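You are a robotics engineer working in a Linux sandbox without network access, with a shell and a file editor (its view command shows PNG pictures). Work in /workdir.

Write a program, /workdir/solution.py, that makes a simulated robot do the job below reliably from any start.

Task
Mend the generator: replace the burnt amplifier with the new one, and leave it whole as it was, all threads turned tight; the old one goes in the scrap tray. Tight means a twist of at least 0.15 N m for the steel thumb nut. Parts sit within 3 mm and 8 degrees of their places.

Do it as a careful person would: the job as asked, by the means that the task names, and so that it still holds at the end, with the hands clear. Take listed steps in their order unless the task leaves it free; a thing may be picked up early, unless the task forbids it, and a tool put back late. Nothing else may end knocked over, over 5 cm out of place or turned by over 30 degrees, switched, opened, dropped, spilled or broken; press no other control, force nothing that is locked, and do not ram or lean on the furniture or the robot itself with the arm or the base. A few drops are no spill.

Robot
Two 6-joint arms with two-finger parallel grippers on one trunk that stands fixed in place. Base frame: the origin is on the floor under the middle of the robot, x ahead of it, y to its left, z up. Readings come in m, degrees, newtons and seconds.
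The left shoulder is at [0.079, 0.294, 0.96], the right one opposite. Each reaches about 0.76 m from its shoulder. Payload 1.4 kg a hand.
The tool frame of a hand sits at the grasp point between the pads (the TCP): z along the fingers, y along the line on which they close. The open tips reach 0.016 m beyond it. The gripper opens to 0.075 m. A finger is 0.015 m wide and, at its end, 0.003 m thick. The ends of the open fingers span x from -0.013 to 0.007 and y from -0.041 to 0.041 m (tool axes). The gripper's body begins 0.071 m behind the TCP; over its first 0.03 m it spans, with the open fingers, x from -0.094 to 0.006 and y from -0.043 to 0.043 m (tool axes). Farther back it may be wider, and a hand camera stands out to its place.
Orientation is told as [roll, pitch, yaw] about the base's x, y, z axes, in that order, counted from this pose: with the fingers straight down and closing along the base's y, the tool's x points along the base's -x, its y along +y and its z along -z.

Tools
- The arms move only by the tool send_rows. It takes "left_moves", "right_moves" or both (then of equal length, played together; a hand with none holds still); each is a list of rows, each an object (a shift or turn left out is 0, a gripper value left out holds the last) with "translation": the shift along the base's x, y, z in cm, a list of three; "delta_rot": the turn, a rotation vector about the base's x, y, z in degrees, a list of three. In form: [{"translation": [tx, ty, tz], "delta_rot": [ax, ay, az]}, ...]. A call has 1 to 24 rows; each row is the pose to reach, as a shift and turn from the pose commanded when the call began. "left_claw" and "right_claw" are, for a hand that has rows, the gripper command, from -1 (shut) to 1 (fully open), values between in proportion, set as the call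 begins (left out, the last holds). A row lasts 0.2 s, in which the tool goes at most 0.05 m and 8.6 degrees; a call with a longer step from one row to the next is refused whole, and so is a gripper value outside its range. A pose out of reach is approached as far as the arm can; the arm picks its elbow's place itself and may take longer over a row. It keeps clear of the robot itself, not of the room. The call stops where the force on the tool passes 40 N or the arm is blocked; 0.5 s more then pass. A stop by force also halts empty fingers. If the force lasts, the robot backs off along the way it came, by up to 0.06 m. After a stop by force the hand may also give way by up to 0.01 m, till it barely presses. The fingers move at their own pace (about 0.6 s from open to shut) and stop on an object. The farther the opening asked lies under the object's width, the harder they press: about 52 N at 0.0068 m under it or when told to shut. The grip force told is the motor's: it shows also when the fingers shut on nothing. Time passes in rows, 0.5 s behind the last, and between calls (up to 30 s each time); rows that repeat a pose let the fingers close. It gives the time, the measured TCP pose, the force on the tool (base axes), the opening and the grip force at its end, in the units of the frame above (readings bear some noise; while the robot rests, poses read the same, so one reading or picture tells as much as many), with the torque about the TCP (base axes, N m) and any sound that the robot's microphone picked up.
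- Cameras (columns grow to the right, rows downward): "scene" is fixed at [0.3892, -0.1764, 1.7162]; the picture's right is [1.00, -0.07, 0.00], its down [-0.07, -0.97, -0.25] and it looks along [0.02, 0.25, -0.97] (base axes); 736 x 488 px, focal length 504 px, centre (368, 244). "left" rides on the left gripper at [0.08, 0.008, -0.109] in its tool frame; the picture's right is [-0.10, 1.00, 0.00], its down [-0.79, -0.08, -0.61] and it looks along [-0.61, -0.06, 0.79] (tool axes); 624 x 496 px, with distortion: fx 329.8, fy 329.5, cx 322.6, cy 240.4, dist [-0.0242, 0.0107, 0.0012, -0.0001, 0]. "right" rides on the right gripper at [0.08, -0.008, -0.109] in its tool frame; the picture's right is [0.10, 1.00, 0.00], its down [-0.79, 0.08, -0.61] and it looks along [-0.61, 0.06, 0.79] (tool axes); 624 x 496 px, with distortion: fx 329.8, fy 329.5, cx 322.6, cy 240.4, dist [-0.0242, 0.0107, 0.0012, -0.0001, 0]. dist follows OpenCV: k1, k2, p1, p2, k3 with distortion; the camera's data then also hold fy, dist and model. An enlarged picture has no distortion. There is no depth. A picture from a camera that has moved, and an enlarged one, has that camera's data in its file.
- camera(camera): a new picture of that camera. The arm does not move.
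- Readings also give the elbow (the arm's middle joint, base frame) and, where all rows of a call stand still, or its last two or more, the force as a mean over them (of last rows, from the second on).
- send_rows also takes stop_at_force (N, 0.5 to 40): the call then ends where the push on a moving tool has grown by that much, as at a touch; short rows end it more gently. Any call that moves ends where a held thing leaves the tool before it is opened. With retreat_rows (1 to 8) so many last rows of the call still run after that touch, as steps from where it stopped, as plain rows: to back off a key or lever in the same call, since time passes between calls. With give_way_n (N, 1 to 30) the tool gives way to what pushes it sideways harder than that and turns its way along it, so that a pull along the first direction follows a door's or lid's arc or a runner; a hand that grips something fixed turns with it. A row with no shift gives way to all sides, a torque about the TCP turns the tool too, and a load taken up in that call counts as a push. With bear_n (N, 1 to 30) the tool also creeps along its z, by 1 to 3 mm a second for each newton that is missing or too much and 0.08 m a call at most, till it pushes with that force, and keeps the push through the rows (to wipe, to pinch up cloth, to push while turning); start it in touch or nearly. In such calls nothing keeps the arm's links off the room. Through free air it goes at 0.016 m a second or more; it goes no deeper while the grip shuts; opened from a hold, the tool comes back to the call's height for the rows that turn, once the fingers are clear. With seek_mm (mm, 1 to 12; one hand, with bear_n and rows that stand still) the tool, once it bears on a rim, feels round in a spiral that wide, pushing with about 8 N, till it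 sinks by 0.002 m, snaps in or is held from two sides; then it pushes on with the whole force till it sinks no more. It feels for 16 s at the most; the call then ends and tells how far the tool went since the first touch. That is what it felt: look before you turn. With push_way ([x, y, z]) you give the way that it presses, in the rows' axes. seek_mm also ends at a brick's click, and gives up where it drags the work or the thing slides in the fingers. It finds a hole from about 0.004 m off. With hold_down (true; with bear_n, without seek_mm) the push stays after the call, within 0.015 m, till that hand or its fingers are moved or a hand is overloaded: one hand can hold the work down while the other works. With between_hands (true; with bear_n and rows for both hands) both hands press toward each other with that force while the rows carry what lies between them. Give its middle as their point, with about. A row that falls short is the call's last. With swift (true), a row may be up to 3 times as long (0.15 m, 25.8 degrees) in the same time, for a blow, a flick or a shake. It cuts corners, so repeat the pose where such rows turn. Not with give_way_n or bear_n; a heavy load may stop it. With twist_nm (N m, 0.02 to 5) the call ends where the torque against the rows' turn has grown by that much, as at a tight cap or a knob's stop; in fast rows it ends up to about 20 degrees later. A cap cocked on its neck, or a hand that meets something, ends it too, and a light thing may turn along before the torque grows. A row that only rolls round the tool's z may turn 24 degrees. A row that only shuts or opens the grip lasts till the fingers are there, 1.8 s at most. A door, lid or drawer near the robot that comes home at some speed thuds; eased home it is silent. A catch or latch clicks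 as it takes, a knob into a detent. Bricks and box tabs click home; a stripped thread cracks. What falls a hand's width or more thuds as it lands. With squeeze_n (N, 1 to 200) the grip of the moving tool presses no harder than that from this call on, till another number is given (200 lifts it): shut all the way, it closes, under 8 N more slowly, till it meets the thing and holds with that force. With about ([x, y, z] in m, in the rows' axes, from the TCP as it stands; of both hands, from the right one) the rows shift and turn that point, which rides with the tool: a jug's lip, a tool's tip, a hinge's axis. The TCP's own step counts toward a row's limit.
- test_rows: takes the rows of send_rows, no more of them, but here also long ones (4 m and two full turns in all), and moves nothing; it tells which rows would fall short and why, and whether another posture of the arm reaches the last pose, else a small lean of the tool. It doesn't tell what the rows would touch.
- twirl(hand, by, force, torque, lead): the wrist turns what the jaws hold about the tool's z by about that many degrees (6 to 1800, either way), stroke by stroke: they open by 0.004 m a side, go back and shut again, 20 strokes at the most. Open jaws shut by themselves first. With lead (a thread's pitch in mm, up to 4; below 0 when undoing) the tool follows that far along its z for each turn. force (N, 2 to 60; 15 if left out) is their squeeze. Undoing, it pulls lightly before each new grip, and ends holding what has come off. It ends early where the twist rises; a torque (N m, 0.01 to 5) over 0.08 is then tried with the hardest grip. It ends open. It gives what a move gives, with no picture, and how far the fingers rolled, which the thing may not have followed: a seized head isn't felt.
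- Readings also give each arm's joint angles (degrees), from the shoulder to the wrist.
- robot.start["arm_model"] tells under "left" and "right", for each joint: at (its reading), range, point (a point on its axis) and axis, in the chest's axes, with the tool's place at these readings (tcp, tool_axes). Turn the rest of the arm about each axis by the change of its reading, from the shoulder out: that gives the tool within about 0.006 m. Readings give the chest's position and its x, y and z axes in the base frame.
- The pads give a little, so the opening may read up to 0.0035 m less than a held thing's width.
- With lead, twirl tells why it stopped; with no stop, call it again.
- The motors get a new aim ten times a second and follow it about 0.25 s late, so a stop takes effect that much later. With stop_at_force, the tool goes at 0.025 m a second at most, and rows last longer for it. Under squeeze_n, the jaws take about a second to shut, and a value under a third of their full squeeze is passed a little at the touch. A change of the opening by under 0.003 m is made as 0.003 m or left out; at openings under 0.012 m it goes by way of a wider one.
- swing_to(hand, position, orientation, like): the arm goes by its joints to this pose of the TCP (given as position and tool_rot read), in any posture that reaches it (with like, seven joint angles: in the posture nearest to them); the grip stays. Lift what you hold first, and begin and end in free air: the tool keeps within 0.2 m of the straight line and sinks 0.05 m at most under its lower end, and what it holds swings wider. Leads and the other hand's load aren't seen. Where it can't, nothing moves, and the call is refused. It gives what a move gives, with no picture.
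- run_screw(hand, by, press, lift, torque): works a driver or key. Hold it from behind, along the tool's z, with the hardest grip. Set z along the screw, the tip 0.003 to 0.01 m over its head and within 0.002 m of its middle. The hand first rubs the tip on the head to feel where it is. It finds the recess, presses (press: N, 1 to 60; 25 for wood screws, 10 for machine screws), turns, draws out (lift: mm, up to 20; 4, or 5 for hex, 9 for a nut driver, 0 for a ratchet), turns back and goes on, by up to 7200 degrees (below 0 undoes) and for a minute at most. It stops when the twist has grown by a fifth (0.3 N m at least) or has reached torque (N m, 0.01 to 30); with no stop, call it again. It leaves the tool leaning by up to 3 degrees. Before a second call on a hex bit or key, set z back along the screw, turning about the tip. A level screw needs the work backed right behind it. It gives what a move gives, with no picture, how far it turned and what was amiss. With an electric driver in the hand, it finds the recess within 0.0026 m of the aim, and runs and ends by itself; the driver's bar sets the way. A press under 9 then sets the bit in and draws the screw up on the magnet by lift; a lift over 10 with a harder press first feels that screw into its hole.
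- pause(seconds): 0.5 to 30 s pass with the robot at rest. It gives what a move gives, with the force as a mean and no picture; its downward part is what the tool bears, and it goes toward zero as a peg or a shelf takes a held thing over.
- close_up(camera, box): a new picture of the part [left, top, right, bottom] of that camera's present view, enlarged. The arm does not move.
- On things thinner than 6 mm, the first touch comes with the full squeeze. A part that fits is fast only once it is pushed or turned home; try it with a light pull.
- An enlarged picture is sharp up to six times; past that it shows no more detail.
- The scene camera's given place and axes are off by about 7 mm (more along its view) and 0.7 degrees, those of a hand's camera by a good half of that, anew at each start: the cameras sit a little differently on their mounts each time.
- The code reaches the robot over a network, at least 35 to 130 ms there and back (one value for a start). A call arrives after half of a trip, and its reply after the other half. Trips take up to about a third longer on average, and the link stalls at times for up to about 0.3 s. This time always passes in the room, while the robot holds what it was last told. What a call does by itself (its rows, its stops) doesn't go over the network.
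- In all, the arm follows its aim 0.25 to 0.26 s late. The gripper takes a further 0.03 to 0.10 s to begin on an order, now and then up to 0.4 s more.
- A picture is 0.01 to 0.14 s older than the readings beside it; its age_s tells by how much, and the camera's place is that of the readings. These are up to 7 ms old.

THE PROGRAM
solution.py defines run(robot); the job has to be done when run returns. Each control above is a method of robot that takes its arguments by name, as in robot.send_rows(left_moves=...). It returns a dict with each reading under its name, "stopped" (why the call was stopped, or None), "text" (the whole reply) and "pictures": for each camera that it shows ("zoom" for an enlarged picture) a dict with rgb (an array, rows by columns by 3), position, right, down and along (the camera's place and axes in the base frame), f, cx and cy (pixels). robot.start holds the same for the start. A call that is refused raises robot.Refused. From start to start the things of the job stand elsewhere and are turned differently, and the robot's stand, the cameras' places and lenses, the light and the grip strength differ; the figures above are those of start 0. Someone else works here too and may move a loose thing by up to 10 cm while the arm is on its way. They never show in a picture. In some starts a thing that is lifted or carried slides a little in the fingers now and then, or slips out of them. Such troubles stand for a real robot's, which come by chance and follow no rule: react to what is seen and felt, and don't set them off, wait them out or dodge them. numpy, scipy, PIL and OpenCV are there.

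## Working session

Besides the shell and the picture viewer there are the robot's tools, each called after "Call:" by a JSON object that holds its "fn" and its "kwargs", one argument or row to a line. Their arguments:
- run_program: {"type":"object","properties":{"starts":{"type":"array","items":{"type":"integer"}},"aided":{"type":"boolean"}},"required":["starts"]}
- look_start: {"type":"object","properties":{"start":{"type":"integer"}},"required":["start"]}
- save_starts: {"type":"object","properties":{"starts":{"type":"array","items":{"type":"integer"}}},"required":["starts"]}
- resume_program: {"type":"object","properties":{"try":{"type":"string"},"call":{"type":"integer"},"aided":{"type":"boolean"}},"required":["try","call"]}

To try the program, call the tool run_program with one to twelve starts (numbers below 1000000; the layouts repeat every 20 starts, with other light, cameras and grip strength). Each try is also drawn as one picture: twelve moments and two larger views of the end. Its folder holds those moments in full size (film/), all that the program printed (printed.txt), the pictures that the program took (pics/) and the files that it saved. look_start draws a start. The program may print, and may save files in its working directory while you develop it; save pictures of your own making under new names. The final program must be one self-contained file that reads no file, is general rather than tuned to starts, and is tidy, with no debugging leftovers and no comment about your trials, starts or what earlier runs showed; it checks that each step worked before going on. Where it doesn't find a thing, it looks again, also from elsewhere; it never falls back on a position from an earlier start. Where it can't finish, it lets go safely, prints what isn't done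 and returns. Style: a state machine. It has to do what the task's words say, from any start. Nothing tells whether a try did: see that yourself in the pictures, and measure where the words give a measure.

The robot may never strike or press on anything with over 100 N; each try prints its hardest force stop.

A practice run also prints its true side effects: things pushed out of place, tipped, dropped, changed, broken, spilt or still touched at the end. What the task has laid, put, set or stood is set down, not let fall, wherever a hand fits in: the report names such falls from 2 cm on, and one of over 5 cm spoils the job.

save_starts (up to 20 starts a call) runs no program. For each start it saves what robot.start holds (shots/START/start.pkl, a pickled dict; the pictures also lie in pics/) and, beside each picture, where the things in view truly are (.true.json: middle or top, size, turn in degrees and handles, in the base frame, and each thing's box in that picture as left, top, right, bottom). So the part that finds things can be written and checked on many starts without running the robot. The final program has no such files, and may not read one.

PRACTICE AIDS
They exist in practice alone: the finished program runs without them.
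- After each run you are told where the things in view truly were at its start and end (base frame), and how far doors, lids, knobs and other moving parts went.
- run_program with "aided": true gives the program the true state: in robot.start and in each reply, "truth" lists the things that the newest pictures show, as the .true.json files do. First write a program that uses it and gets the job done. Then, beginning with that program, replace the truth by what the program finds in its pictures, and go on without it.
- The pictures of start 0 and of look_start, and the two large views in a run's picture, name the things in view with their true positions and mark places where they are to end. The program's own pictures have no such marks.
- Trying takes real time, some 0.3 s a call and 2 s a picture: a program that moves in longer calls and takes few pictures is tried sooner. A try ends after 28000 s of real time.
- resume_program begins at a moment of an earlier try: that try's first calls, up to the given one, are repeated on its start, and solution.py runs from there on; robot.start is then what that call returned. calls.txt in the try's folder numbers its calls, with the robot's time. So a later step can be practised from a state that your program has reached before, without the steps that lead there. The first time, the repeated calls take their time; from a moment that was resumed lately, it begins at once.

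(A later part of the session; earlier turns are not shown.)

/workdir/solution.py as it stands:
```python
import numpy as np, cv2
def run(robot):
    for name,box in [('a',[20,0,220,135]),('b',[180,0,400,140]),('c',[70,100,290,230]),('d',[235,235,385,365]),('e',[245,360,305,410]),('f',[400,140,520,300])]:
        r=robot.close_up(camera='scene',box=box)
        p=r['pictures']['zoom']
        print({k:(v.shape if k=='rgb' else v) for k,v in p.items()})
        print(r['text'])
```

Call:
{"fn": "run_program", "kwargs": {
  "starts": [13],
  "aided": true
}}

```text
start 13: the program ran to its end; ended at 1 s after 6 calls; force stops 0; side effects: none; picture: runs/002_start13/film.png
truly, at the start (base frame, m): generator cover middle [0.442, 0.124, 0.79], turned -45.0 degrees; amplifier middle [0.313, 0.11, 0.756], turned 93.0 degrees; steel thumb nut middle [0.421, 0.185, 0.792], turned -45.0 degrees; steel thumb nut middle [0.503, 0.103, 0.792], turned -45.0 degrees; ribbed knob middle [0.401, 0.125, 0.794], turned -45.0 degrees; ribbed knob middle [0.443, 0.083, 0.794], turned -45.0 degrees; scrap tray top [0.651, -0.028, 0.75], turned 135.0 degrees; generator case middle [0.442, 0.124, 0.771], turned -45.0 degrees; repair work board middle [0.456, 0.138, 0.747], turned -45.0 degrees; scrap tray middle [0.651, -0.028, 0.758], turned -45.0 degrees
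truly, at the end (base frame, m): generator cover middle [0.442, 0.124, 0.79], turned -45.0 degrees; amplifier middle [0.313, 0.11, 0.756], turned 93.0 degrees; steel thumb nut middle [0.421, 0.185, 0.792], turned -45.0 degrees; steel thumb nut middle [0.503, 0.103, 0.792], turned -45.0 degrees; ribbed knob middle [0.401, 0.125, 0.794], turned -45.0 degrees; ribbed knob middle [0.443, 0.083, 0.794], turned -45.0 degrees; scrap tray top [0.651, -0.028, 0.75], turned 135.0 degrees; generator case middle [0.442, 0.124, 0.771], turned -45.0 degrees; repair work board middle [0.456, 0.138, 0.747], turned -45.0 degrees; scrap tray middle [0.651, -0.028, 0.758], turned -45.0 degrees
{'position': array([ 0.3519, -0.0089,  1.7034]), 'right': array([ 0.4326, -0.9016,  0.    ]), 'down': array([-0.8761, -0.4204, -0.2359]), 'along': array([ 0.2127,  0.102 , -0.9718]), 'f': 2423.3, 'cx': 1264.5, 'cy': 882.0, 'age_s': 0.047, 'rgb': (488, 736, 3)}
3.61 times; it has an f, cx and cy of its own
{'position': array([ 0.3519, -0.0089,  1.7034]), 'right': array([ 0.4326, -0.9016,  0.    ]), 'down': array([-0.8761, -0.4204, -0.2359]), 'along': array([ 0.2127,  0.102 , -0.9718]), 'f': 2242.7, 'cx': 628.9, 'cy': 816.3, 'age_s': 0.04, 'rgb': (488, 736, 3)}
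3.35 times; it has an f, cx and cy of its own
{'position': array([ 0.3519, -0.0089,  1.7034]), 'right': array([ 0.4326, -0.9016,  0.    ]), 'down': array([-0.8761, -0.4204, -0.2359]), 'along': array([ 0.2127,  0.102 , -0.9718]), 'f': 2242.7, 'cx': 996.9, 'cy': 508.3, 'age_s': 0.036, 'rgb': (488, 736, 3)}
3.35 times; it has an f, cx and cy of its own
{'position': array([ 0.3519, -0.0089,  1.7034]), 'right': array([ 0.4326, -0.9016,  0.    ]), 'down': array([-0.8761, -0.4204, -0.2359]), 'along': array([ 0.2127,  0.102 , -0.9718]), 'f': 2516.5, 'cx': 585.7, 'cy': 33.8, 'age_s': 0.033, 'rgb': (488, 736, 3)}
3.75 times; it has an f, cx and cy of its own
{'position': array([ 0.3519, -0.0089,  1.7034]), 'right': array([ 0.4326, -0.9016,  0.    ]), 'down': array([-0.8761, -0.4204, -0.2359]), 'along': array([ 0.2127,  0.102 , -0.9718]), 'f': 6543.0, 'cx': 1275.7, 'cy': -1132.2, 'age_s': 0.03, 'rgb': (488, 736, 3)}
9.76 times; it has an f, cx and cy of its own
{'position': array([ 0.3519, -0.0089,  1.7034]), 'right': array([ 0.4326, -0.9016,  0.    ]), 'down': array([-0.8761, -0.4204, -0.2359]), 'along': array([ 0.2127,  0.102 , -0.9718]), 'f': 2044.7, 'cx': 87.4, 'cy': 317.2, 'age_s': 0.023, 'rgb': (488, 736, 3)}
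3.05 times; it has an f, cx and cy of its own
```

```bash
cd /workdir && ls -R runs/002_start13 | head -60; cat runs/002_start13/calls.txt; python3 -c "
import cv2,glob,numpy as np
fs=sorted(glob.glob('runs/002_start13/pics/*zoom*.png'))
print(fs)
ims=[cv2.imread(f) for f in fs]
cv2.imwrite('view/z.png',np.vstack([np.hstack(ims[0:2]),np.hstack(ims[2:4]),np.hstack(ims[4:6])]))
"
```

```text
runs/002_start13:
calls.txt
film
film.png
pics
printed.txt
solution.py

runs/002_start13/film:
00_0s.png
01_0s.png
02_0s.png
03_0s.png
04_0s.png
05_0s.png
06_1s.png
07_1s.png
08_1s.png
09_1s.png
10_1s.png
11_1s.png

runs/002_start13/pics:
000_left.json
000_left.png
000_right.json
000_right.png
000_scene.json
000_scene.png
001_zoom.json
001_zoom.png
002_zoom.json
002_zoom.png
003_zoom.json
003_zoom.png
004_zoom.json
004_zoom.png
005_zoom.json
005_zoom.png
006_zoom.json
006_zoom.png
1 0.1 s close_up
2 0.2 s close_up
3 0.4 s close_up
4 0.5 s close_up
5 0.6 s close_up
6 0.8 s close_up
['runs/002_start13/pics/001_zoom.png', 'runs/002_start13/pics/002_zoom.png', 'runs/002_start13/pics/003_zoom.png', 'runs/002_start13/pics/004_zoom.png', 'runs/002_start13/pics/005_zoom.png', 'runs/002_start13/pics/006_zoom.png']
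```

View /workdir/view/z.png

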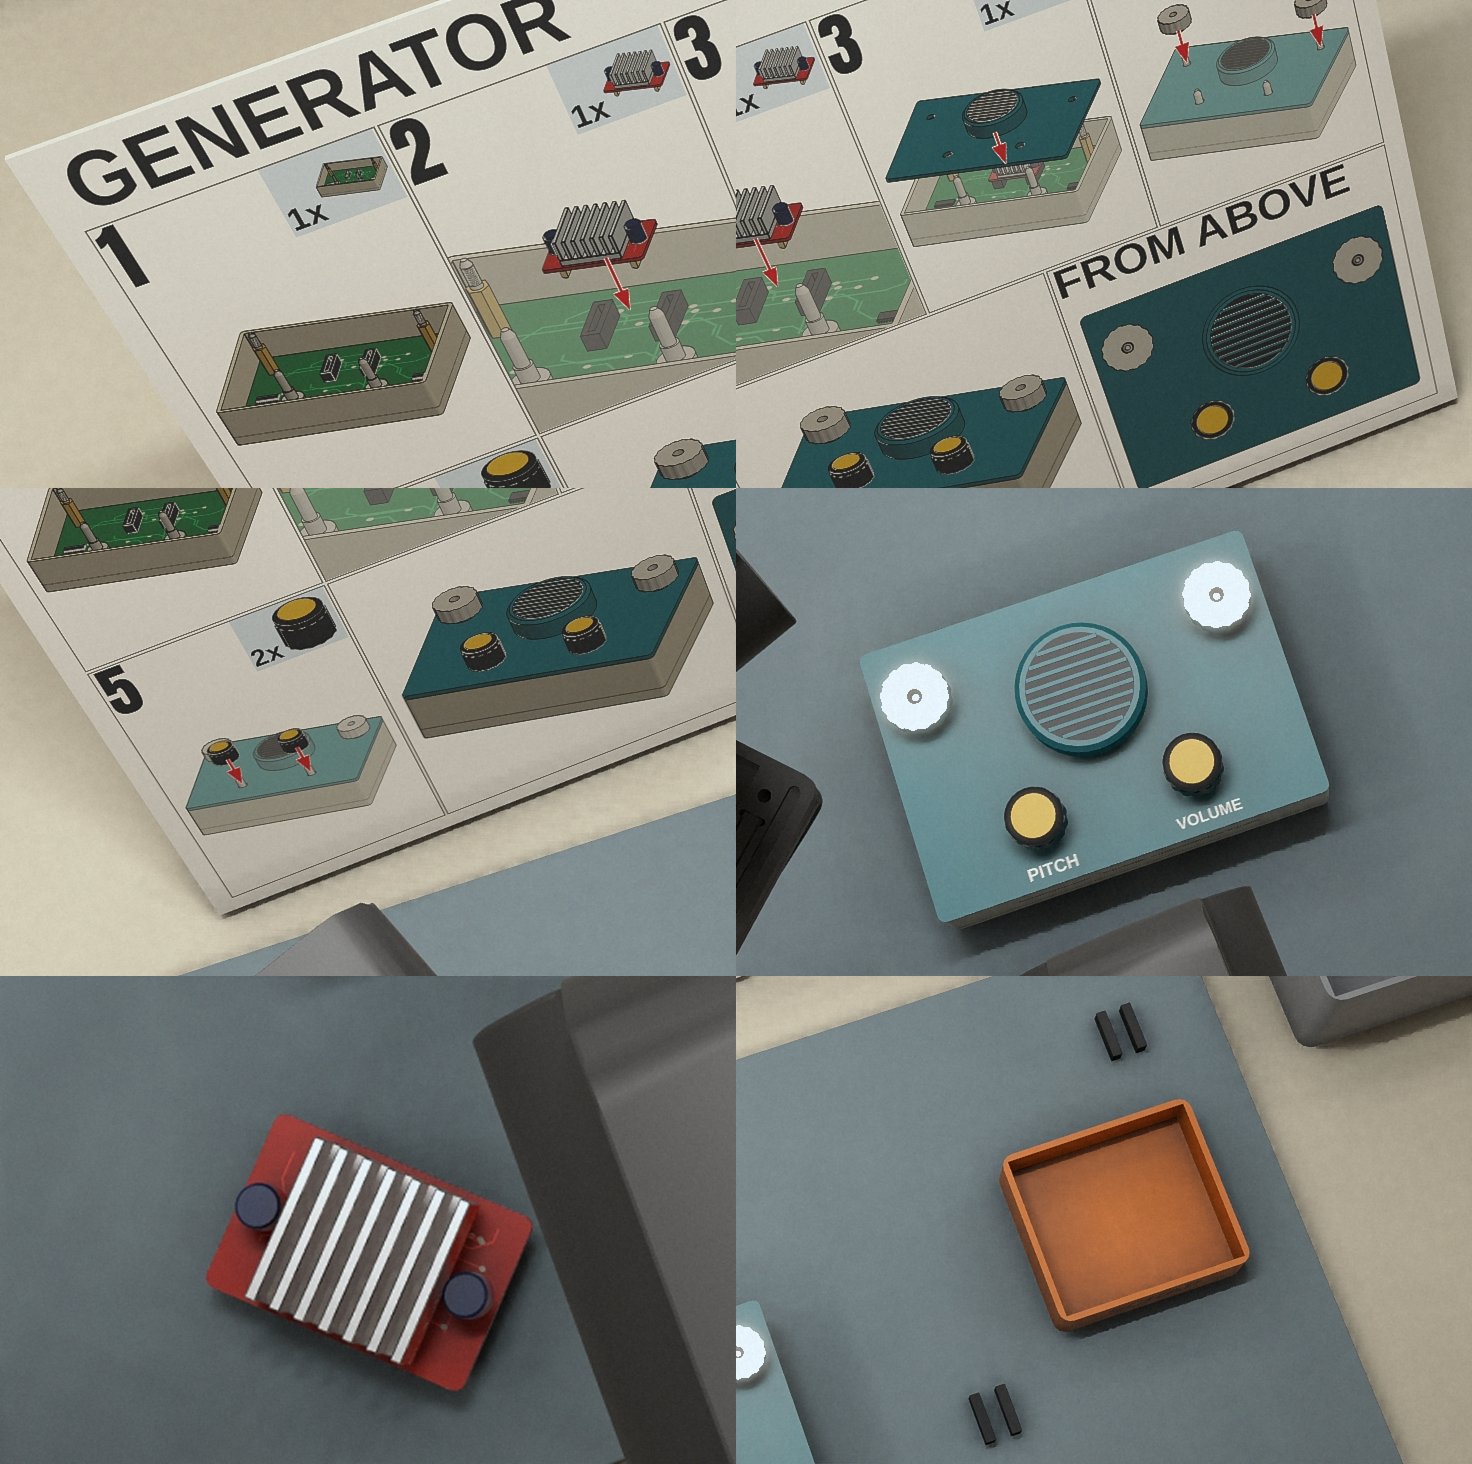

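```bash
cd /workdir && mkdir -p dev && cat > dev/base.py <<'EOF'
import numpy as np, cv2, pickle
from scipy.spatial.transform import Rotation as Rot
np.set_printoptions(precision=4,suppress=True,linewidth=200)
R0=np.diag([-1.,1.,-1.])
def rpy2R(rpy): return Rot.from_euler('xyz',rpy,degrees=True).as_matrix()@R0
def R2rpy(R): return Rot.from_matrix(R@R0).as_euler('xyz',degrees=True)
def rv(R): return Rot.from_matrix(R).as_rotvec(degrees=True)
class Arm:
    def __init__(s,robot,name):
        s.robot=robot; s.n=name; s.r=robot.start
    @property
    def p(s): return np.array(s.r[s.n+'_position'],float)
    @property
    def R(s): return rpy2R(s.r[s.n+'_tool_rot'])
    def show(s,tag=''):
        r=s.r;n=s.n
        print(f"{tag:12s} t={r['time']:.1f} p={s.p} rot={r[n+'_tool_rot']} F={r[n+'_contact_force']} M={r[n+'_moment']} op={r[n+'_opening']} g={r[n+'_grip_force']} q={r[n+'_joint angles']} stop={r['stopped']} pics={list(r.get('pictures',{}))}")
    def rel(s,d=(0,0,0),w=(0,0,0),step=0.03,rstep=7.,hold=0,claw=None,n=None,**kw):
        d=np.array(d,float);w=np.array(w,float)
        n=n or max(1,int(np.ceil(max(np.linalg.norm(d)/step,np.linalg.norm(w)/rstep))))
        rows=[{'translation':list(map(float,d*100*(i+1)/n)),'delta_rot':list(map(float,w*(i+1)/n))} for i in range(n)]
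        rows+= [rows[-1]]*hold
        a={s.n+'_moves':rows}
        if claw is not None: a[s.n+'_claw']=float(claw)
        s.r=s.robot.send_rows(**a,**kw)
        return s.r
    def go(s,p,R,it=1,**kw):
        for i in range(it):
            s.rel(np.array(p)-s.p,rv(R@s.R.T),**kw)
        return s.r
def truth(r,name):
    return [t for t in r['truth'] if t['name']==name and 'centre' in t]
EOF
cat > dev/e1.py <<'EOF'
def run(robot):
    L=Arm(robot,'left');Rr=Arm(robot,'right')
    print(type(robot.start['truth']), robot.start['truth'] if isinstance(robot.start['truth'],dict) else [t['name'] for t in robot.start['truth']])
    print([a for a in dir(robot)])
    Rr.rel((-0.03,-0.15,0.0)); Rr.show('r away'); print(Rr.r['text'])
    c=np.array([0.407,0.088,0.79])
    for i in range(3):
        L.go(c+[0,0,0.08],rpy2R([0,0,-45])); L.show('go')
    print(L.r['text'])
    r=robot.camera(camera='left'); print(r['text'], r.keys())
    r=robot.close_up(camera='left',box=[150,60,500,340]); print(r['text'], r.keys())
    r=robot.camera(camera='scene')
    for cl in [0.3,-0.3,-1,1]:
        L.rel(claw=cl,n=3); L.show('claw')
        r=robot.close_up(camera='left',box=[200,120,460,330])
    for d in [(0.001,0,0)]*4+[(-0.001,0,0)]*4+[(0,0.001,0)]*4+[(0,-0.001,0)]*4+[(0,0,0.001)]*4+[(0,0,-0.001)]*4:
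        L.rel(d); L.show(str(d))
EOF
cat dev/base.py dev/e1.py > solution.py
```

```text
(no output)
```

Call:
{"fn": "run_program", "kwargs": {
  "starts": [0],
  "aided": true
}}

```text
start 0: the program ran to its end; ended at 31 s after 39 calls; force stops 0; side effects: none; picture: runs/003_start0/film.png
truly, at the start (base frame, m): generator cover middle [0.407, 0.088, 0.79], turned -45.0 degrees; amplifier middle [0.575, 0.026, 0.756], turned -145.0 degrees; steel thumb nut middle [0.385, 0.149, 0.792], turned -45.0 degrees; steel thumb nut middle [0.467, 0.067, 0.792], turned -45.0 degrees; ribbed knob middle [0.366, 0.09, 0.794], turned -45.0 degrees; ribbed knob middle [0.408, 0.047, 0.794], turned -45.0 degrees; scrap tray top [0.557, -0.109, 0.75], turned -154.0 degrees; generator case middle [0.407, 0.088, 0.771], turned -45.0 degrees; repair work board middle [0.421, 0.103, 0.747], turned -45.0 degrees; generator leaflet middle [0.643, 0.302, 0.873], turned -52.0 degrees; scrap tray middle [0.557, -0.109, 0.758], turned 26.0 degrees; folded club t-shirt middle [0.232, 0.567, 0.771], turned -44.0 degrees
truly, at the end (base frame, m): generator cover middle [0.407, 0.088, 0.79], turned -45.0 degrees; amplifier middle [0.575, 0.026, 0.756], turned -145.0 degrees; steel thumb nut middle [0.385, 0.149, 0.792], turned -45.0 degrees; steel thumb nut middle [0.467, 0.067, 0.792], turned -45.0 degrees; ribbed knob middle [0.366, 0.09, 0.794], turned -45.0 degrees; ribbed knob middle [0.408, 0.047, 0.794], turned -45.0 degrees; scrap tray top [0.557, -0.109, 0.75], turned -154.0 degrees; generator case middle [0.407, 0.088, 0.771], turned -45.0 degrees; repair work board middle [0.421, 0.103, 0.747], turned -45.0 degrees; scrap tray middle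 [0.557, -0.109, 0.758], turned 26.0 degrees; generator leaflet middle [0.643, 0.302, 0.873], turned -52.0 degrees
9.9, -12.5] stop=None pics=[]
(0, 0.001, 0) t=21.4 p=[0.405  0.0889 0.8648] rot=[-0.4, 1.1, -45.3] F=[-0.7, 0.3, 0.2] M=[0.01, 0.0, 0.04] op=0.0751 g=0.0 q=[32.8, 44.2, 0.0, 69.9, 67.0, 89.9, -12.6] stop=None pics=[]
(0, -0.001, 0) t=22.2 p=[0.4046 0.0886 0.8649] rot=[-0.4, 1.1, -45.4] F=[0.5, 0.3, -0.6] M=[0.05, -0.02, 0.02] op=0.0751 g=0.0 q=[32.9, 44.2, 0.0, 69.9, 67.1, 89.9, -12.5] stop=None pics=[]
(0, -0.001, 0) t=23.0 p=[0.4046 0.0885 0.8649] rot=[-0.4, 1.1, -45.4] F=[0.0, -0.3, -0.7] M=[0.03, -0.02, 0.01] op=0.0751 g=0.0 q=[32.9, 44.2, 0.0, 69.9, 67.1, 89.9, -12.6] stop=None pics=[]
(0, -0.001, 0) t=23.8 p=[0.4044 0.0881 0.865 ] rot=[-0.4, 1.1, -45.5] F=[-1.2, 1.1, -1.0] M=[0.03, -0.02, 0.0] op=0.0751 g=0.1 q=[32.9, 44.2, 0.0, 69.9, 67.1, 89.9, -12.5] stop=None pics=[]
(0, -0.001, 0) t=24.5 p=[0.4063 0.0864 0.8671] rot=[-0.3, 0.7, -45.5] F=[-1.7, 1.6, -0.7] M=[0.0, -0.01, 0.03] op=0.0751 g=0.1 q=[33.0, 44.2, 0.0, 69.2, 67.3, 89.9, -12.5] stop=None pics=[]
(0, 0, 0.001) t=25.3 p=[0.4063 0.0865 0.8675] rot=[-0.3, 0.7, -45.5] F=[-1.9, 1.2, -1.3] M=[-0.01, -0.04, 0.02] op=0.0751 g=0.1 q=[32.9, 44.2, 0.0, 69.2, 67.4, 89.9, -12.6] stop=None pics=[]
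(0, 0, 0.001) t=26.1 p=[0.4063 0.0863 0.8674] rot=[-0.3, 0.7, -45.5] F=[-1.6, 1.9, -0.3] M=[-0.02, -0.03, 0.0] op=0.0751 g=0.1 q=[32.9, 44.2, 0.0, 69.2, 67.4, 89.9, -12.5] stop=None pics=[]
(0, 0, 0.001) t=26.9 p=[0.406  0.0867 0.8684] rot=[-0.3, 0.8, -45.5] F=[-1.6, 1.8, -1.6] M=[-0.01, -0.04, 0.03] op=0.0751 g=0.0 q=[32.9, 44.2, 0.0, 69.0, 67.7, 89.9, -12.5] stop=None pics=[]
(0, 0, 0.001) t=27.6 p=[0.4057 0.0869 0.8688] rot=[-0.3, 0.9, -45.5] F=[-0.7, 0.9, -1.0] M=[0.0, -0.02, 0.02] op=0.0751 g=0.1 q=[32.9, 44.2, 0.0, 68.9, 67.9, 89.9, -12.5] stop=None pics=[]
(0, 0, -0.001) t=28.4 p=[0.4058 0.0868 0.8687] rot=[-0.3, 0.9, -45.5] F=[0.6, 0.5, -0.8] M=[-0.01, -0.01, 0.02] op=0.0751 g=0.1 q=[33.0, 44.2, 0.0, 69.0, 67.8, 89.9, -12.5] stop=None pics=[]
(0, 0, -0.001) t=29.2 p=[0.4058 0.0868 0.8686] rot=[-0.3, 0.9, -45.5] F=[-0.2, -0.2, -0.3] M=[0.02, 0.0, 0.03] op=0.0751 g=0.0 q=[33.0, 44.2, 0.0, 69.0, 67.8, 89.9, -12.5] stop=None pics=[]
(0, 0, -0.001) t=30.0 p=[0.4059 0.0866 0.8686] rot=[-0.3, 0.8, -45.5] F=[0.2, -0.6, -0.2] M=[0.03, -0.03, -0.02] op=0.0751 g=0.1 q=[33.0, 44.2, 0.0, 69.0, 67.7, 89.9, -12.5] stop=None pics=[]
(0, 0, -0.001) t=30.8 p=[0.4059 0.0866 0.8686] rot=[-0.3, 0.8, -45.5] F=[0.2, 0.2, -0.3] M=[0.01, 0.03, 0.0] op=0.0751 g=0.0 q=[33.0, 44.2, 0.0, 69.0, 67.7, 89.9, -12.5] stop=None pics=[]
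```

```bash
cd /workdir; d=$(ls -d runs/* | tail -1); cat $d/printed.txt; ls $d/pics | head -30
```

```text
<class 'list'> ['generator cover', 'amplifier', 'steel thumb nut', 'steel thumb nut', 'ribbed knob', 'ribbed knob', 'scrap tray', 'generator case', 'repair work board', 'generator leaflet', 'scrap tray', 'folded club t-shirt']
['Refused', '__class__', '__delattr__', '__dict__', '__dir__', '__doc__', '__eq__', '__firstlineno__', '__format__', '__ge__', '__getattr__', '__getattribute__', '__getstate__', '__gt__', '__hash__', '__init__', '__init_subclass__', '__le__', '__lt__', '__module__', '__ne__', '__new__', '__reduce__', '__reduce_ex__', '__repr__', '__setattr__', '__sizeof__', '__static_attributes__', '__str__', '__subclasshook__', '__weakref__', '_answer', '_n', 'start']
r away       t=1.8 p=[ 0.233  -0.2343  1.0063] rot=[0.0, -0.3, 0.2] F=[2.3, 2.0, 1.8] M=[-0.03, 0.0, -0.04] op=0.0751 g=0.1 q=[16.9, -9.9, 0.0, 107.6, 82.0, 90.1, 16.7] stop=None pics=[]
time: 1.8
left_position: [0.3399, 0.1996, 0.9674]
left_tool_rot: [0.8, 0.7, -0.1]
left_contact_force: [-0.8, 0.4, -0.6]
left_moment: [-0.01, -0.01, -0.02]
left_opening: 0.0751
left_grip_force: 0.1
left_joint angles: [17.5, 15.5, 0.0, 89.9, 75.5, 90.6, 17.5]
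left_elbow: [0.1471, 0.2732, 1.214]
right_position: [0.233, -0.2343, 1.0063]
right_tool_rot: [0.0, -0.3, 0.2]
right_contact_force: [2.3, 2.0, 1.8]
right_moment: [-0.03, 0.0, -0.04]
right_opening: 0.0751
right_grip_force: 0.1
right_joint angles: [16.9, -9.9, 0.0, 107.6, 82.0, 90.1, 16.7]
right_elbow: [0.0362, -0.307, 1.22]
right joints allow a turn about the tool's z of: [110.0, -150.0]
chest position: [-0.0, 0.0, 0.9599]
chest axes: [[1.0, 0.0, 0.0], [0.0, 1.0, 0.0], [0.0, 0.0, 1.0]]
go           t=3.8 p=[0.4045 0.0931 0.8718] rot=[0.2, 0.2, -44.1] F=[-5.1, 3.9, -0.3] M=[0.03, 0.0, 0.06] op=0.0751 g=0.0 q=[32.4, 42.2, 0.0, 71.6, 66.4, 90.2, -11.7] stop=None pics=[]
go           t=4.5 p=[0.4098 0.0865 0.8695] rot=[0.2, -0.4, -45.0] F=[-4.9, 4.8, 0.0] M=[0.03, -0.03, 0.02] op=0.0751 g=0.1 q=[32.8, 43.6, 0.0, 69.5, 66.5, 90.2, -12.2] stop=None pics=[]
go           t=5.3 p=[0.4077 0.0879 0.8706] rot=[0.0, 0.2, -45.2] F=[-2.9, 2.2, -0.4] M=[0.01, -0.03, 0.08] op=0.0751 g=0.0 q=[32.8, 43.6, 0.0, 69.4, 67.2, 90.1, -12.4] stop=None pics=[]
time: 5.3
left_position: [0.4077, 0.0879, 0.8706]
left_tool_rot: [0.0, 0.2, -45.2]
left_contact_force: [-2.9, 2.2, -0.4]
left_moment: [0.01, -0.03, 0.08]
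left_opening: 0.0751
left_grip_force: 0.0
left_joint angles: [32.8, 43.6, 0.0, 69.4, 67.2, 90.1, -12.4]
left_elbow: [0.2298, 0.191, 1.151]
right_position: [0.2328, -0.2344, 1.0062]
right_tool_rot: [0.0, -0.3, 0.2]
right_contact_force: [1.4, 0.8, 2.3]
right_moment: [-0.03, 0.0, -0.04]
right_opening: 0.0751
right_grip_force: 0.1
right_joint angles: [16.9, -9.9, 0.0, 107.6, 82.1, 90.1, 16.8]
right_elbow: [0.0362, -0.307, 1.22]
left joints allow a turn about the tool's z of: [100.0, -130.0]
chest position: [-0.0, 0.0, 0.9599]
chest axes: [[1.0, 0.0, 0.0], [0.0, 1.0, 0.0], [0.0, 0.0, 1.0]]
taken dict_keys(['stopped', 'text', 'taken', 'truth', 'pictures'])
1.75 times; it has an f, cx and cy of its own dict_keys(['stopped', 'text', '1.75 times; it has an f, cx and cy of its own', 'truth', 'pictures'])
claw         t=7.0 p=[0.4074 0.0873 0.8703] rot=[-0.2, 0.1, -45.2] F=[-1.3, 1.5, -0.1] M=[-0.01, -0.01, 0.02] op=0.049 g=0.0 q=[32.7, 43.6, 0.0, 69.4, 67.2, 89.8, -12.4] stop=None pics=[]
claw         t=8.5 p=[0.407  0.0863 0.8704] rot=[-0.1, 0.1, -45.3] F=[-0.5, 0.3, -0.2] M=[0.03, 0.01, -0.02] op=0.0261 g=0.0 q=[32.9, 43.6, 0.0, 69.5, 67.1, 89.9, -12.4] stop=None pics=[]
claw         t=9.9 p=[0.4066 0.0865 0.8707] rot=[-0.2, 0.3, -45.3] F=[-2.7, 1.7, -1.5] M=[0.03, -0.05, 0.03] op=0.0 g=39.6 q=[32.9, 43.7, 0.0, 69.2, 67.4, 89.9, -12.4] stop=None pics=[]
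claw         t=11.8 p=[0.4067 0.0863 0.8707] rot=[-0.1, 0.2, -45.4] F=[0.0, 0.0, -0.6] M=[-0.01, 0.05, 0.0] op=0.0751 g=0.1 q=[32.9, 43.7, 0.0, 69.3, 67.3, 89.9, -12.4] stop=None pics=[]
(0.001, 0, 0) t=12.7 p=[0.4068 0.0863 0.8706] rot=[-0.1, 0.2, -45.4] F=[-2.4, 0.6, -0.3] M=[-0.01, 0.0, 0.04] op=0.0751 g=0.0 q=[32.9, 43.7, 0.0, 69.2, 67.3, 89.9, -12.4] stop=None pics=[]
(0.001, 0, 0) t=13.5 p=[0.4072 0.086  0.8709] rot=[-0.1, 0.2, -45.4] F=[-3.1, 1.7, -0.9] M=[-0.01, 0.0, 0.05] op=0.0751 g=0.1 q=[32.9, 43.8, 0.0, 69.1, 67.4, 89.9, -12.4] stop=None pics=[]
(0.001, 0, 0) t=14.2 p=[0.4078 0.0863 0.8708] rot=[-0.1, 0.1, -45.3] F=[-4.4, 3.0, -0.4] M=[0.01, -0.02, 0.03] op=0.0751 g=0.0 q=[32.9, 43.8, 0.0, 69.0, 67.4, 89.9, -12.4] stop=None pics=[]
(0.001, 0, 0) t=15.0 p=[0.4101 0.086  0.8708] rot=[-0.1, 0.0, -45.2] F=[-7.2, 3.8, -0.9] M=[0.04, -0.05, 0.08] op=0.0751 g=0.0 q=[32.7, 44.2, 0.0, 68.2, 67.6, 89.9, -12.5] stop=None pics=[]
(-0.001, 0, 0) t=15.8 p=[0.4098 0.0849 0.8706] rot=[-0.1, 0.0, -45.3] F=[-1.2, 0.9, 0.8] M=[-0.02, -0.02, 0.0] op=0.0751 g=0.1 q=[32.9, 44.3, 0.0, 68.2, 67.6, 89.9, -12.5] stop=None pics=[]
(-0.001, 0, 0) t=16.6 p=[0.4095 0.0842 0.8708] rot=[-0.1, -0.1, -45.4] F=[3.0, -1.2, 0.5] M=[-0.02, 0.01, 0.0] op=0.0751 g=0.0 q=[33.0, 44.2, 0.0, 68.2, 67.5, 89.9, -12.4] stop=None pics=[]
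(-0.001, 0, 0) t=17.4 p=[0.4096 0.0846 0.8706] rot=[-0.1, 0.0, -45.4] F=[1.2, -0.2, 0.2] M=[0.01, -0.01, 0.0] op=0.0751 g=0.0 q=[32.9, 44.2, 0.0, 68.2, 67.5, 89.9, -12.5] stop=None pics=[]
(-0.001, 0, 0) t=18.1 p=[0.4089 0.0852 0.87  ] rot=[-0.2, 0.2, -45.4] F=[2.5, -1.5, 0.3] M=[0.0, 0.02, -0.01] op=0.0751 g=0.1 q=[32.9, 44.2, 0.0, 68.5, 67.5, 89.9, -12.5] stop=None pics=[]
(0, 0.001, 0) t=19.0 p=[0.4072 0.0866 0.8676] rot=[-0.2, 0.5, -45.4] F=[-1.3, 0.7, -0.8] M=[0.01, 0.0, 0.04] op=0.0751 g=0.0 q=[32.9, 44.2, 0.0, 69.1, 67.2, 89.9, -12.5] stop=None pics=[]
(0, 0.001, 0) t=19.8 p=[0.4073 0.0868 0.8678] rot=[-0.2, 0.5, -45.3] F=[3.4, -1.5, 0.4] M=[0.04, 0.01, 0.0] op=0.0751 g=0.2 q=[32.8, 44.2, 0.0, 69.2, 67.2, 89.9, -12.5] stop=None pics=[]
(0, 0.001, 0) t=20.5 p=[0.4067 0.0876 0.8668] rot=[-0.3, 0.7, -45.3] F=[2.5, -1.6, 0.1] M=[0.04, 0.02, 0.04] op=0.0751 g=0.1 q=[32.8, 44.2, 0.0, 69.4, 67.2, 89.9, -12.5] stop=None pics=[]
(0, 0.001, 0) t=21.4 p=[0.405  0.0889 0.8648] rot=[-0.4, 1.1, -45.3] F=[-0.7, 0.3, 0.2] M=[0.01, 0.0, 0.04] op=0.0751 g=0.0 q=[32.8, 44.2, 0.0, 69.9, 67.0, 89.9, -12.6] stop=None pics=[]
(0, -0.001, 0) t=22.2 p=[0.4046 0.0886 0.8649] rot=[-0.4, 1.1, -45.4] F=[0.5, 0.3, -0.6] M=[0.05, -0.02, 0.02] op=0.0751 g=0.0 q=[32.9, 44.2, 0.0, 69.9, 67.1, 89.9, -12.5] stop=None pics=[]
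(0, -0.001, 0) t=23.0 p=[0.4046 0.0885 0.8649] rot=[-0.4, 1.1, -45.4] F=[0.0, -0.3, -0.7] M=[0.03, -0.02, 0.01] op=0.0751 g=0.0 q=[32.9, 44.2, 0.0, 69.9, 67.1, 89.9, -12.6] stop=None pics=[]
(0, -0.001, 0) t=23.8 p=[0.4044 0.0881 0.865 ] rot=[-0.4, 1.1, -45.5] F=[-1.2, 1.1, -1.0] M=[0.03, -0.02, 0.0] op=0.0751 g=0.1 q=[32.9, 44.2, 0.0, 69.9, 67.1, 89.9, -12.5] stop=None pics=[]
(0, -0.001, 0) t=24.5 p=[0.4063 0.0864 0.8671] rot=[-0.3, 0.7, -45.5] F=[-1.7, 1.6, -0.7] M=[0.0, -0.01, 0.03] op=0.0751 g=0.1 q=[33.0, 44.2, 0.0, 69.2, 67.3, 89.9, -12.5] stop=None pics=[]
(0, 0, 0.001) t=25.3 p=[0.4063 0.0865 0.8675] rot=[-0.3, 0.7, -45.5] F=[-1.9, 1.2, -1.3] M=[-0.01, -0.04, 0.02] op=0.0751 g=0.1 q=[32.9, 44.2, 0.0, 69.2, 67.4, 89.9, -12.6] stop=None pics=[]
(0, 0, 0.001) t=26.1 p=[0.4063 0.0863 0.8674] rot=[-0.3, 0.7, -45.5] F=[-1.6, 1.9, -0.3] M=[-0.02, -0.03, 0.0] op=0.0751 g=0.1 q=[32.9, 44.2, 0.0, 69.2, 67.4, 89.9, -12.5] stop=None pics=[]
(0, 0, 0.001) t=26.9 p=[0.406  0.0867 0.8684] rot=[-0.3, 0.8, -45.5] F=[-1.6, 1.8, -1.6] M=[-0.01, -0.04, 0.03] op=0.0751 g=0.0 q=[32.9, 44.2, 0.0, 69.0, 67.7, 89.9, -12.5] stop=None pics=[]
(0, 0, 0.001) t=27.6 p=[0.4057 0.0869 0.8688] rot=[-0.3, 0.9, -45.5] F=[-0.7, 0.9, -1.0] M=[0.0, -0.02, 0.02] op=0.0751 g=0.1 q=[32.9, 44.2, 0.0, 68.9, 67.9, 89.9, -12.5] stop=None pics=[]
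(0, 0, -0.001) t=28.4 p=[0.4058 0.0868 0.8687] rot=[-0.3, 0.9, -45.5] F=[0.6, 0.5, -0.8] M=[-0.01, -0.01, 0.02] op=0.0751 g=0.1 q=[33.0, 44.2, 0.0, 69.0, 67.8, 89.9, -12.5] stop=None pics=[]
(0, 0, -0.001) t=29.2 p=[0.4058 0.0868 0.8686] rot=[-0.3, 0.9, -45.5] F=[-0.2, -0.2, -0.3] M=[0.02, 0.0, 0.03] op=0.0751 g=0.0 q=[33.0, 44.2, 0.0, 69.0, 67.8, 89.9, -12.5] stop=None pics=[]
(0, 0, -0.001) t=30.0 p=[0.4059 0.0866 0.8686] rot=[-0.3, 0.8, -45.5] F=[0.2, -0.6, -0.2] M=[0.03, -0.03, -0.02] op=0.0751 g=0.1 q=[33.0, 44.2, 0.0, 69.0, 67.7, 89.9, -12.5] stop=None pics=[]
(0, 0, -0.001) t=30.8 p=[0.4059 0.0866 0.8686] rot=[-0.3, 0.8, -45.5] F=[0.2, 0.2, -0.3] M=[0.01, 0.03, 0.0] op=0.0751 g=0.0 q=[33.0, 44.2, 0.0, 69.0, 67.7, 89.9, -12.5] stop=None pics=[]
000_left.json
000_left.png
000_right.json
000_right.png
000_scene.json
000_scene.png
006_left.json
006_left.png
007_zoom.json
007_zoom.png
008_scene.json
008_scene.png
010_zoom.json
010_zoom.png
012_zoom.json
012_zoom.png
014_zoom.json
014_zoom.png
017_zoom.json
017_zoom.png
```

```bash
cd /workdir && cat > dev/mont.py <<'EOF'
import sys,cv2,numpy as np,glob,os
# usage: mont.py out cols scale files...
out,cols,sc=sys.argv[1],int(sys.argv[2]),float(sys.argv[3])
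ims=[]
for f in sys.argv[4:]:
    im=cv2.imread(f); im=cv2.resize(im,None,fx=sc,fy=sc,interpolation=cv2.INTER_AREA)
    cv2.putText(im,os.path.basename(f)[:-4],(4,14),0,0.45,(0,0,255),1); ims.append(im)
h=max(i.shape[0] for i in ims);w=max(i.shape[1] for i in ims)
ims=[cv2.copyMakeBorder(i,0,h-i.shape[0],0,w-i.shape[1],cv2.BORDER_CONSTANT) for i in ims]
while len(ims)%cols: ims.append(np.zeros_like(ims[0]))
cv2.imwrite(out,np.vstack([np.hstack(ims[i:i+cols]) for i in range(0,len(ims),cols)]))
EOF
d=runs/003_start0/pics; python3 dev/mont.py view/z.png 2 1 $d/006_left.png $d/007_zoom.png $d/010_zoom.png $d/012_zoom.png $d/014_zoom.png $d/008_scene.png; cat $d/006_left.json $d/007_zoom.json $d/014_zoom.json
```

```text
{"position": [0.357, 0.1497, 0.9801], "right": [0.7746, 0.6324, -0.0008], "down": [0.5013, -0.6133, 0.6103], "along": [0.3855, -0.4732, -0.7921], "f": 329.8, "cx": 322.6, "cy": 240.4, "fy": 329.5, "dist": [-0.0242, 0.0107, 0.0012, -0.0001, 0], "model": "radial", "age_s": 0.041}{"position": [0.357, 0.1497, 0.9801], "right": [0.7746, 0.6325, -0.0007], "down": [0.5013, -0.6133, 0.6105], "along": [0.3856, -0.4732, -0.792], "f": 578.4, "cx": 307.6, "cy": 320.8, "age_s": 0.041}{"position": [0.3565, 0.1488, 0.9805], "right": [0.7762, 0.6305, -0.005], "down": [0.5023, -0.6134, 0.6095], "along": [0.3812, -0.4756, -0.7928], "f": 774.3, "cx": 294.3, "cy": 285.3, "age_s": 0.05}
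```

View /workdir/view/z.png

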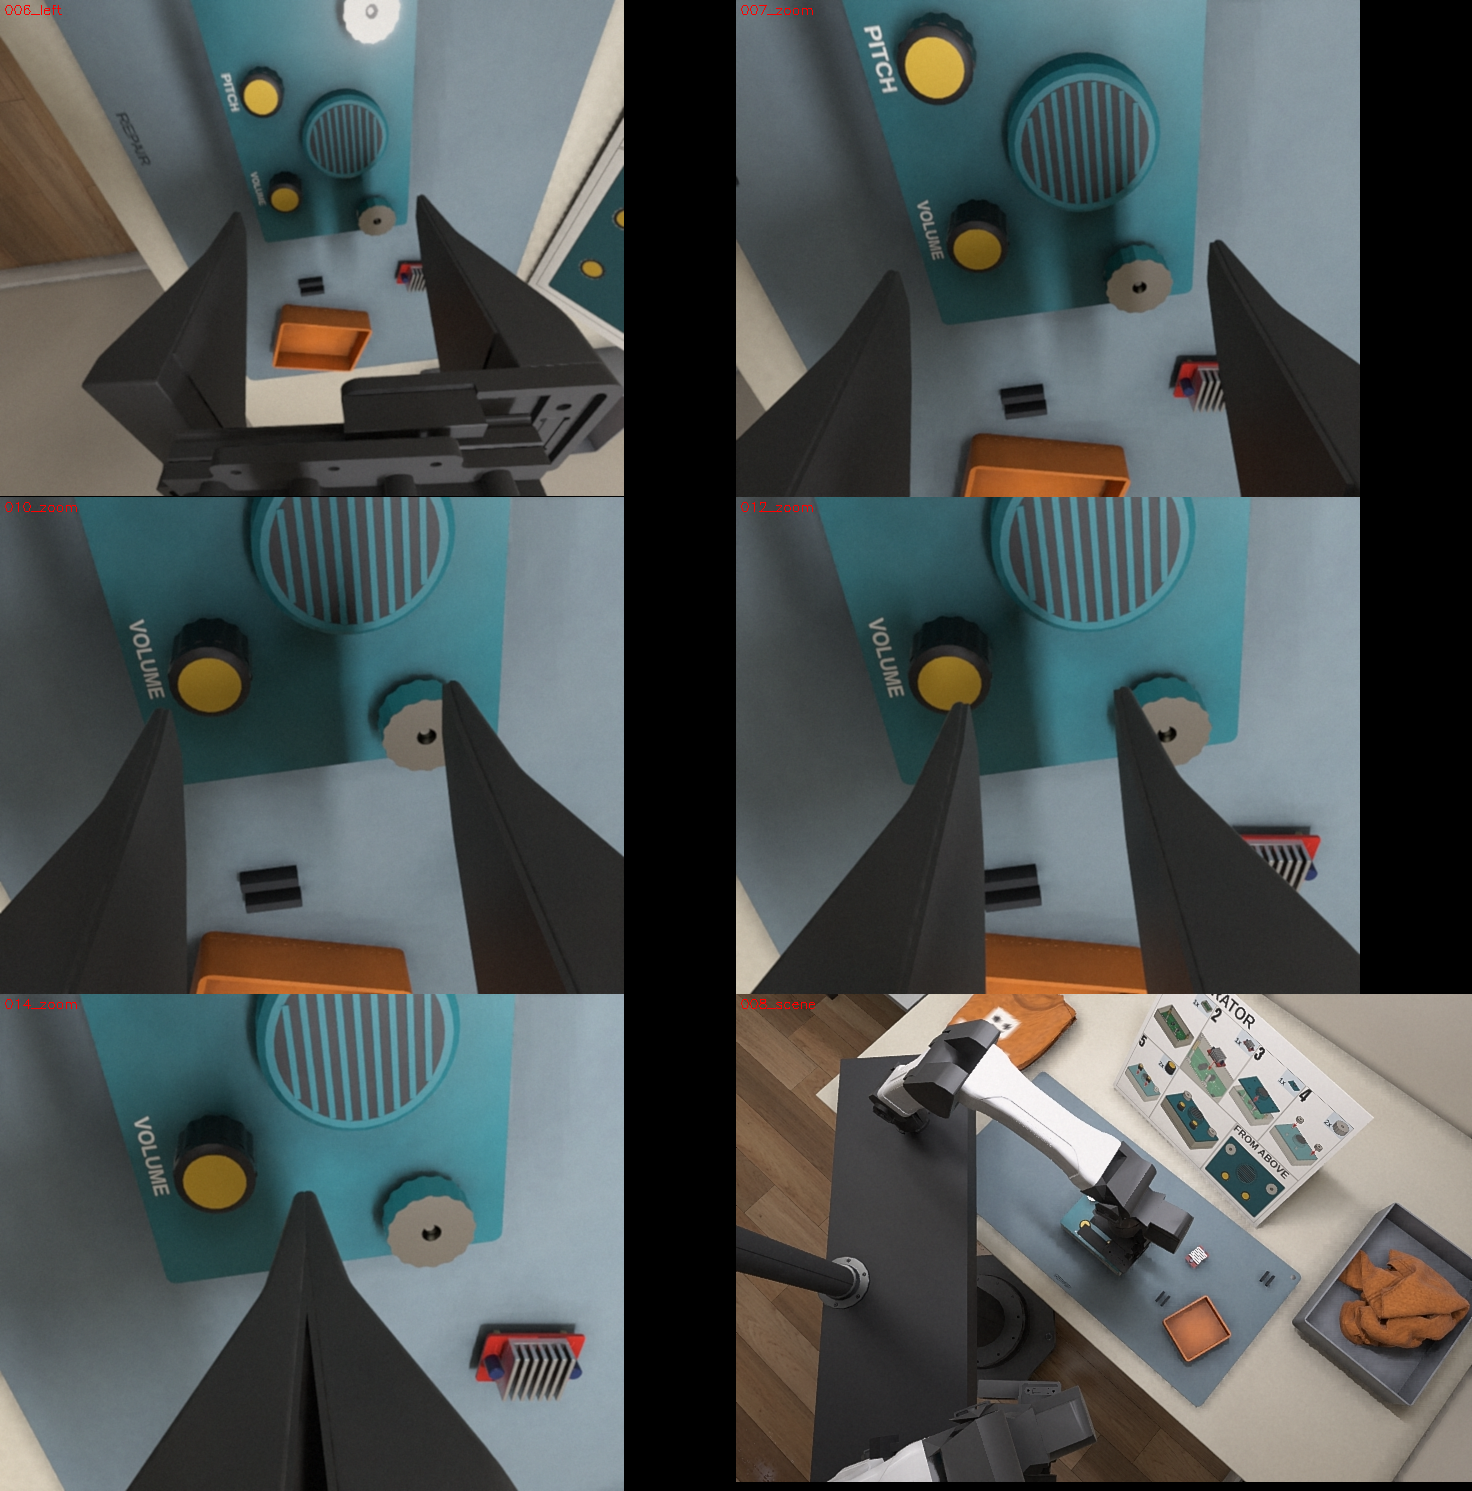

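```bash
cd /workdir && cat >> dev/base.py <<'EOF'
LOG=[]
def log(*a):
    with open('log.txt','a') as f: print(*a,file=f)
def _show(s,tag=''):
    r=s.r;n=s.n
    log(f"{tag:10s} t={r['time']:.1f} p={s.p} r={r[n+'_tool_rot']} F={r[n+'_contact_force']} M={r[n+'_moment']} op={r[n+'_opening']} g={r[n+'_grip_force']} {r['stopped'] or ''}", *[l for l in r['text'].split('\n') if not l.startswith(('left_','right_','time','chest','left joints','right joints'))])
Arm.show=_show
EOF
cat > dev/e2.py <<'EOF'
def run(robot):
    L=Arm(robot,'left');Rr=Arm(robot,'right')
    c=np.array(truth(robot.start,'generator cover')[0]['centre'])
    Rr.rel((-0.03,-0.17,0.0))
    for box in ([300,180,430,290],):
        pass
    rng=np.random.default_rng(1)
    data=[]
    for i in range(26):
        yaw=[-45,-20,10,40,60,30,-10,-45,-80,-110,-130,-90,-60][i%13]
        R=rpy2R([rng.normal()*4,rng.normal()*4,yaw])
        h=rng.uniform(0.04,0.13)
        p=c+[0,0,h]+R[:,0]*(-0.02+(h-0.04)*0.3)+np.r_[rng.normal(size=2)*0.02,0]
        L.go(p,R,step=0.04,rstep=8,hold=1); L.show(str(i))
        r=robot.camera(camera='left')
        data.append(({k:v for k,v in L.r.items() if k!='pictures'},r['pictures']['left']))
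    pickle.dump((robot.start['arm_model'],robot.start['truth'],data),open('cal.pkl','wb'))
EOF
cat dev/base.py dev/e2.py > solution.py
```

```text
(no output)
```

Call:
{"fn": "run_program", "kwargs": {
  "starts": [0,15,18],
  "aided": true
}}

```text
start 0: the program ran to its end; ended at 48 s after 53 calls; force stops 0; side effects: none; picture: runs/004_start0/film.png
truly, at the start (base frame, m): generator cover middle [0.407, 0.088, 0.79], turned -45.0 degrees; amplifier middle [0.575, 0.026, 0.756], turned -145.0 degrees; steel thumb nut middle [0.385, 0.149, 0.792], turned -45.0 degrees; steel thumb nut middle [0.467, 0.067, 0.792], turned -45.0 degrees; ribbed knob middle [0.366, 0.09, 0.794], turned -45.0 degrees; ribbed knob middle [0.408, 0.047, 0.794], turned -45.0 degrees; scrap tray top [0.557, -0.109, 0.75], turned -154.0 degrees; generator case middle [0.407, 0.088, 0.771], turned -45.0 degrees; repair work board middle [0.421, 0.103, 0.747], turned -45.0 degrees; generator leaflet middle [0.643, 0.302, 0.873], turned -52.0 degrees; scrap tray middle [0.557, -0.109, 0.758], turned 26.0 degrees; folded club t-shirt middle [0.232, 0.567, 0.771], turned -44.0 degrees
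truly, at the end (base frame, m): generator cover middle [0.407, 0.088, 0.79], turned -45.0 degrees; amplifier middle [0.575, 0.026, 0.756], turned -145.0 degrees; steel thumb nut middle [0.385, 0.149, 0.792], turned -45.0 degrees; steel thumb nut middle [0.467, 0.067, 0.792], turned -45.0 degrees; ribbed knob middle [0.366, 0.09, 0.794], turned -45.0 degrees; ribbed knob middle [0.408, 0.047, 0.794], turned -45.0 degrees; scrap tray top [0.557, -0.109, 0.75], turned -154.0 degrees; generator case middle [0.407, 0.088, 0.771], turned -45.0 degrees; repair work board middle [0.421, 0.103, 0.747], turned -45.0 degrees; scrap tray middle [0.557, -0.109, 0.758], turned 26.0 degrees; generator leaflet middle [0.643, 0.302, 0.873], turned -52.0 degrees

start 15: the program ran to its end; ended at 46 s after 53 calls; force stops 0; side effects: none; picture: runs/004_start15/film.png
truly, at the start (base frame, m): generator cover middle [0.407, 0.088, 0.79], turned -45.0 degrees; amplifier middle [0.543, 0.113, 0.756], turned 109.0 degrees; steel thumb nut middle [0.385, 0.149, 0.792], turned -45.0 degrees; steel thumb nut middle [0.467, 0.067, 0.792], turned -45.0 degrees; ribbed knob middle [0.366, 0.09, 0.794], turned -45.0 degrees; ribbed knob middle [0.408, 0.047, 0.794], turned -45.0 degrees; scrap tray top [0.615, -0.064, 0.75], turned 135.0 degrees; generator case middle [0.407, 0.088, 0.771], turned -45.0 degrees; repair work board middle [0.421, 0.103, 0.747], turned -45.0 degrees; scrap tray middle [0.615, -0.064, 0.758], turned -45.0 degrees; generator leaflet middle [0.652, 0.261, 0.873], turned -46.0 degrees; folded club t-shirt middle [0.232, 0.567, 0.771], turned -44.0 degrees; folded club t-shirt middle [0.235, 0.576, 0.75], turned -46.0 degrees
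truly, at the end (base frame, m): generator cover middle [0.407, 0.088, 0.79], turned -45.0 degrees; amplifier middle [0.543, 0.113, 0.756], turned 109.0 degrees; steel thumb nut middle [0.385, 0.149, 0.792], turned -45.0 degrees; steel thumb nut middle [0.467, 0.067, 0.792], turned -45.0 degrees; ribbed knob middle [0.366, 0.09, 0.794], turned -45.0 degrees; ribbed knob middle [0.408, 0.047, 0.794], turned -45.0 degrees; scrap tray top [0.615, -0.064, 0.75], turned 135.0 degrees; generator case middle [0.407, 0.088, 0.771], turned -45.0 degrees; repair work board middle [0.421, 0.103, 0.747], turned -45.0 degrees; scrap tray middle [0.615, -0.064, 0.758], turned -45.0 degrees; generator leaflet middle [0.652, 0.261, 0.873], turned -46.0 degrees

start 18: the program ran to its end; ended at 46 s after 53 calls; force stops 0; side effects: none; picture: runs/004_start18/film.png
truly, at the start (base frame, m): generator cover middle [0.407, 0.088, 0.79], turned -45.0 degrees; amplifier middle [0.506, 0.14, 0.756], turned -153.0 degrees; steel thumb nut middle [0.385, 0.149, 0.792], turned -45.0 degrees; steel thumb nut middle [0.467, 0.067, 0.792], turned -45.0 degrees; ribbed knob middle [0.366, 0.09, 0.794], turned -45.0 degrees; ribbed knob middle [0.408, 0.047, 0.794], turned -45.0 degrees; scrap tray top [0.615, -0.064, 0.75], turned 135.0 degrees; generator case middle [0.407, 0.088, 0.771], turned -45.0 degrees; repair work board middle [0.421, 0.103, 0.747], turned -45.0 degrees; scrap tray middle [0.615, -0.064, 0.758], turned -45.0 degrees; generator leaflet middle [0.661, 0.303, 0.873], turned -48.0 degrees; folded club t-shirt middle [0.232, 0.567, 0.771], turned -44.0 degrees
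truly, at the end (base frame, m): generator cover middle [0.407, 0.088, 0.79], turned -45.0 degrees; amplifier middle [0.506, 0.14, 0.756], turned -153.0 degrees; steel thumb nut middle [0.385, 0.149, 0.792], turned -45.0 degrees; steel thumb nut middle [0.467, 0.067, 0.792], turned -45.0 degrees; ribbed knob middle [0.366, 0.09, 0.794], turned -45.0 degrees; ribbed knob middle [0.408, 0.047, 0.794], turned -45.0 degrees; scrap tray top [0.615, -0.064, 0.75], turned 135.0 degrees; generator case middle [0.407, 0.088, 0.771], turned -45.0 degrees; repair work board middle [0.421, 0.103, 0.747], turned -45.0 degrees; scrap tray middle [0.615, -0.064, 0.758], turned -45.0 degrees; generator leaflet middle [0.661, 0.303, 0.873], turned -48.0 degrees
```

```bash
cd /workdir; ls runs; d=$(ls -d runs/* | tail -1); ls $d; python3 dev/mont.py view/z.png 5 0.5 $(ls $d/pics/*left.png | head -16 | tail -15)
```

```text
002_start13
003_start0
004_start0
004_start15
004_start18
cal.pkl
calls.txt
film
film.png
log.txt
pics
printed.txt
solution.py
```

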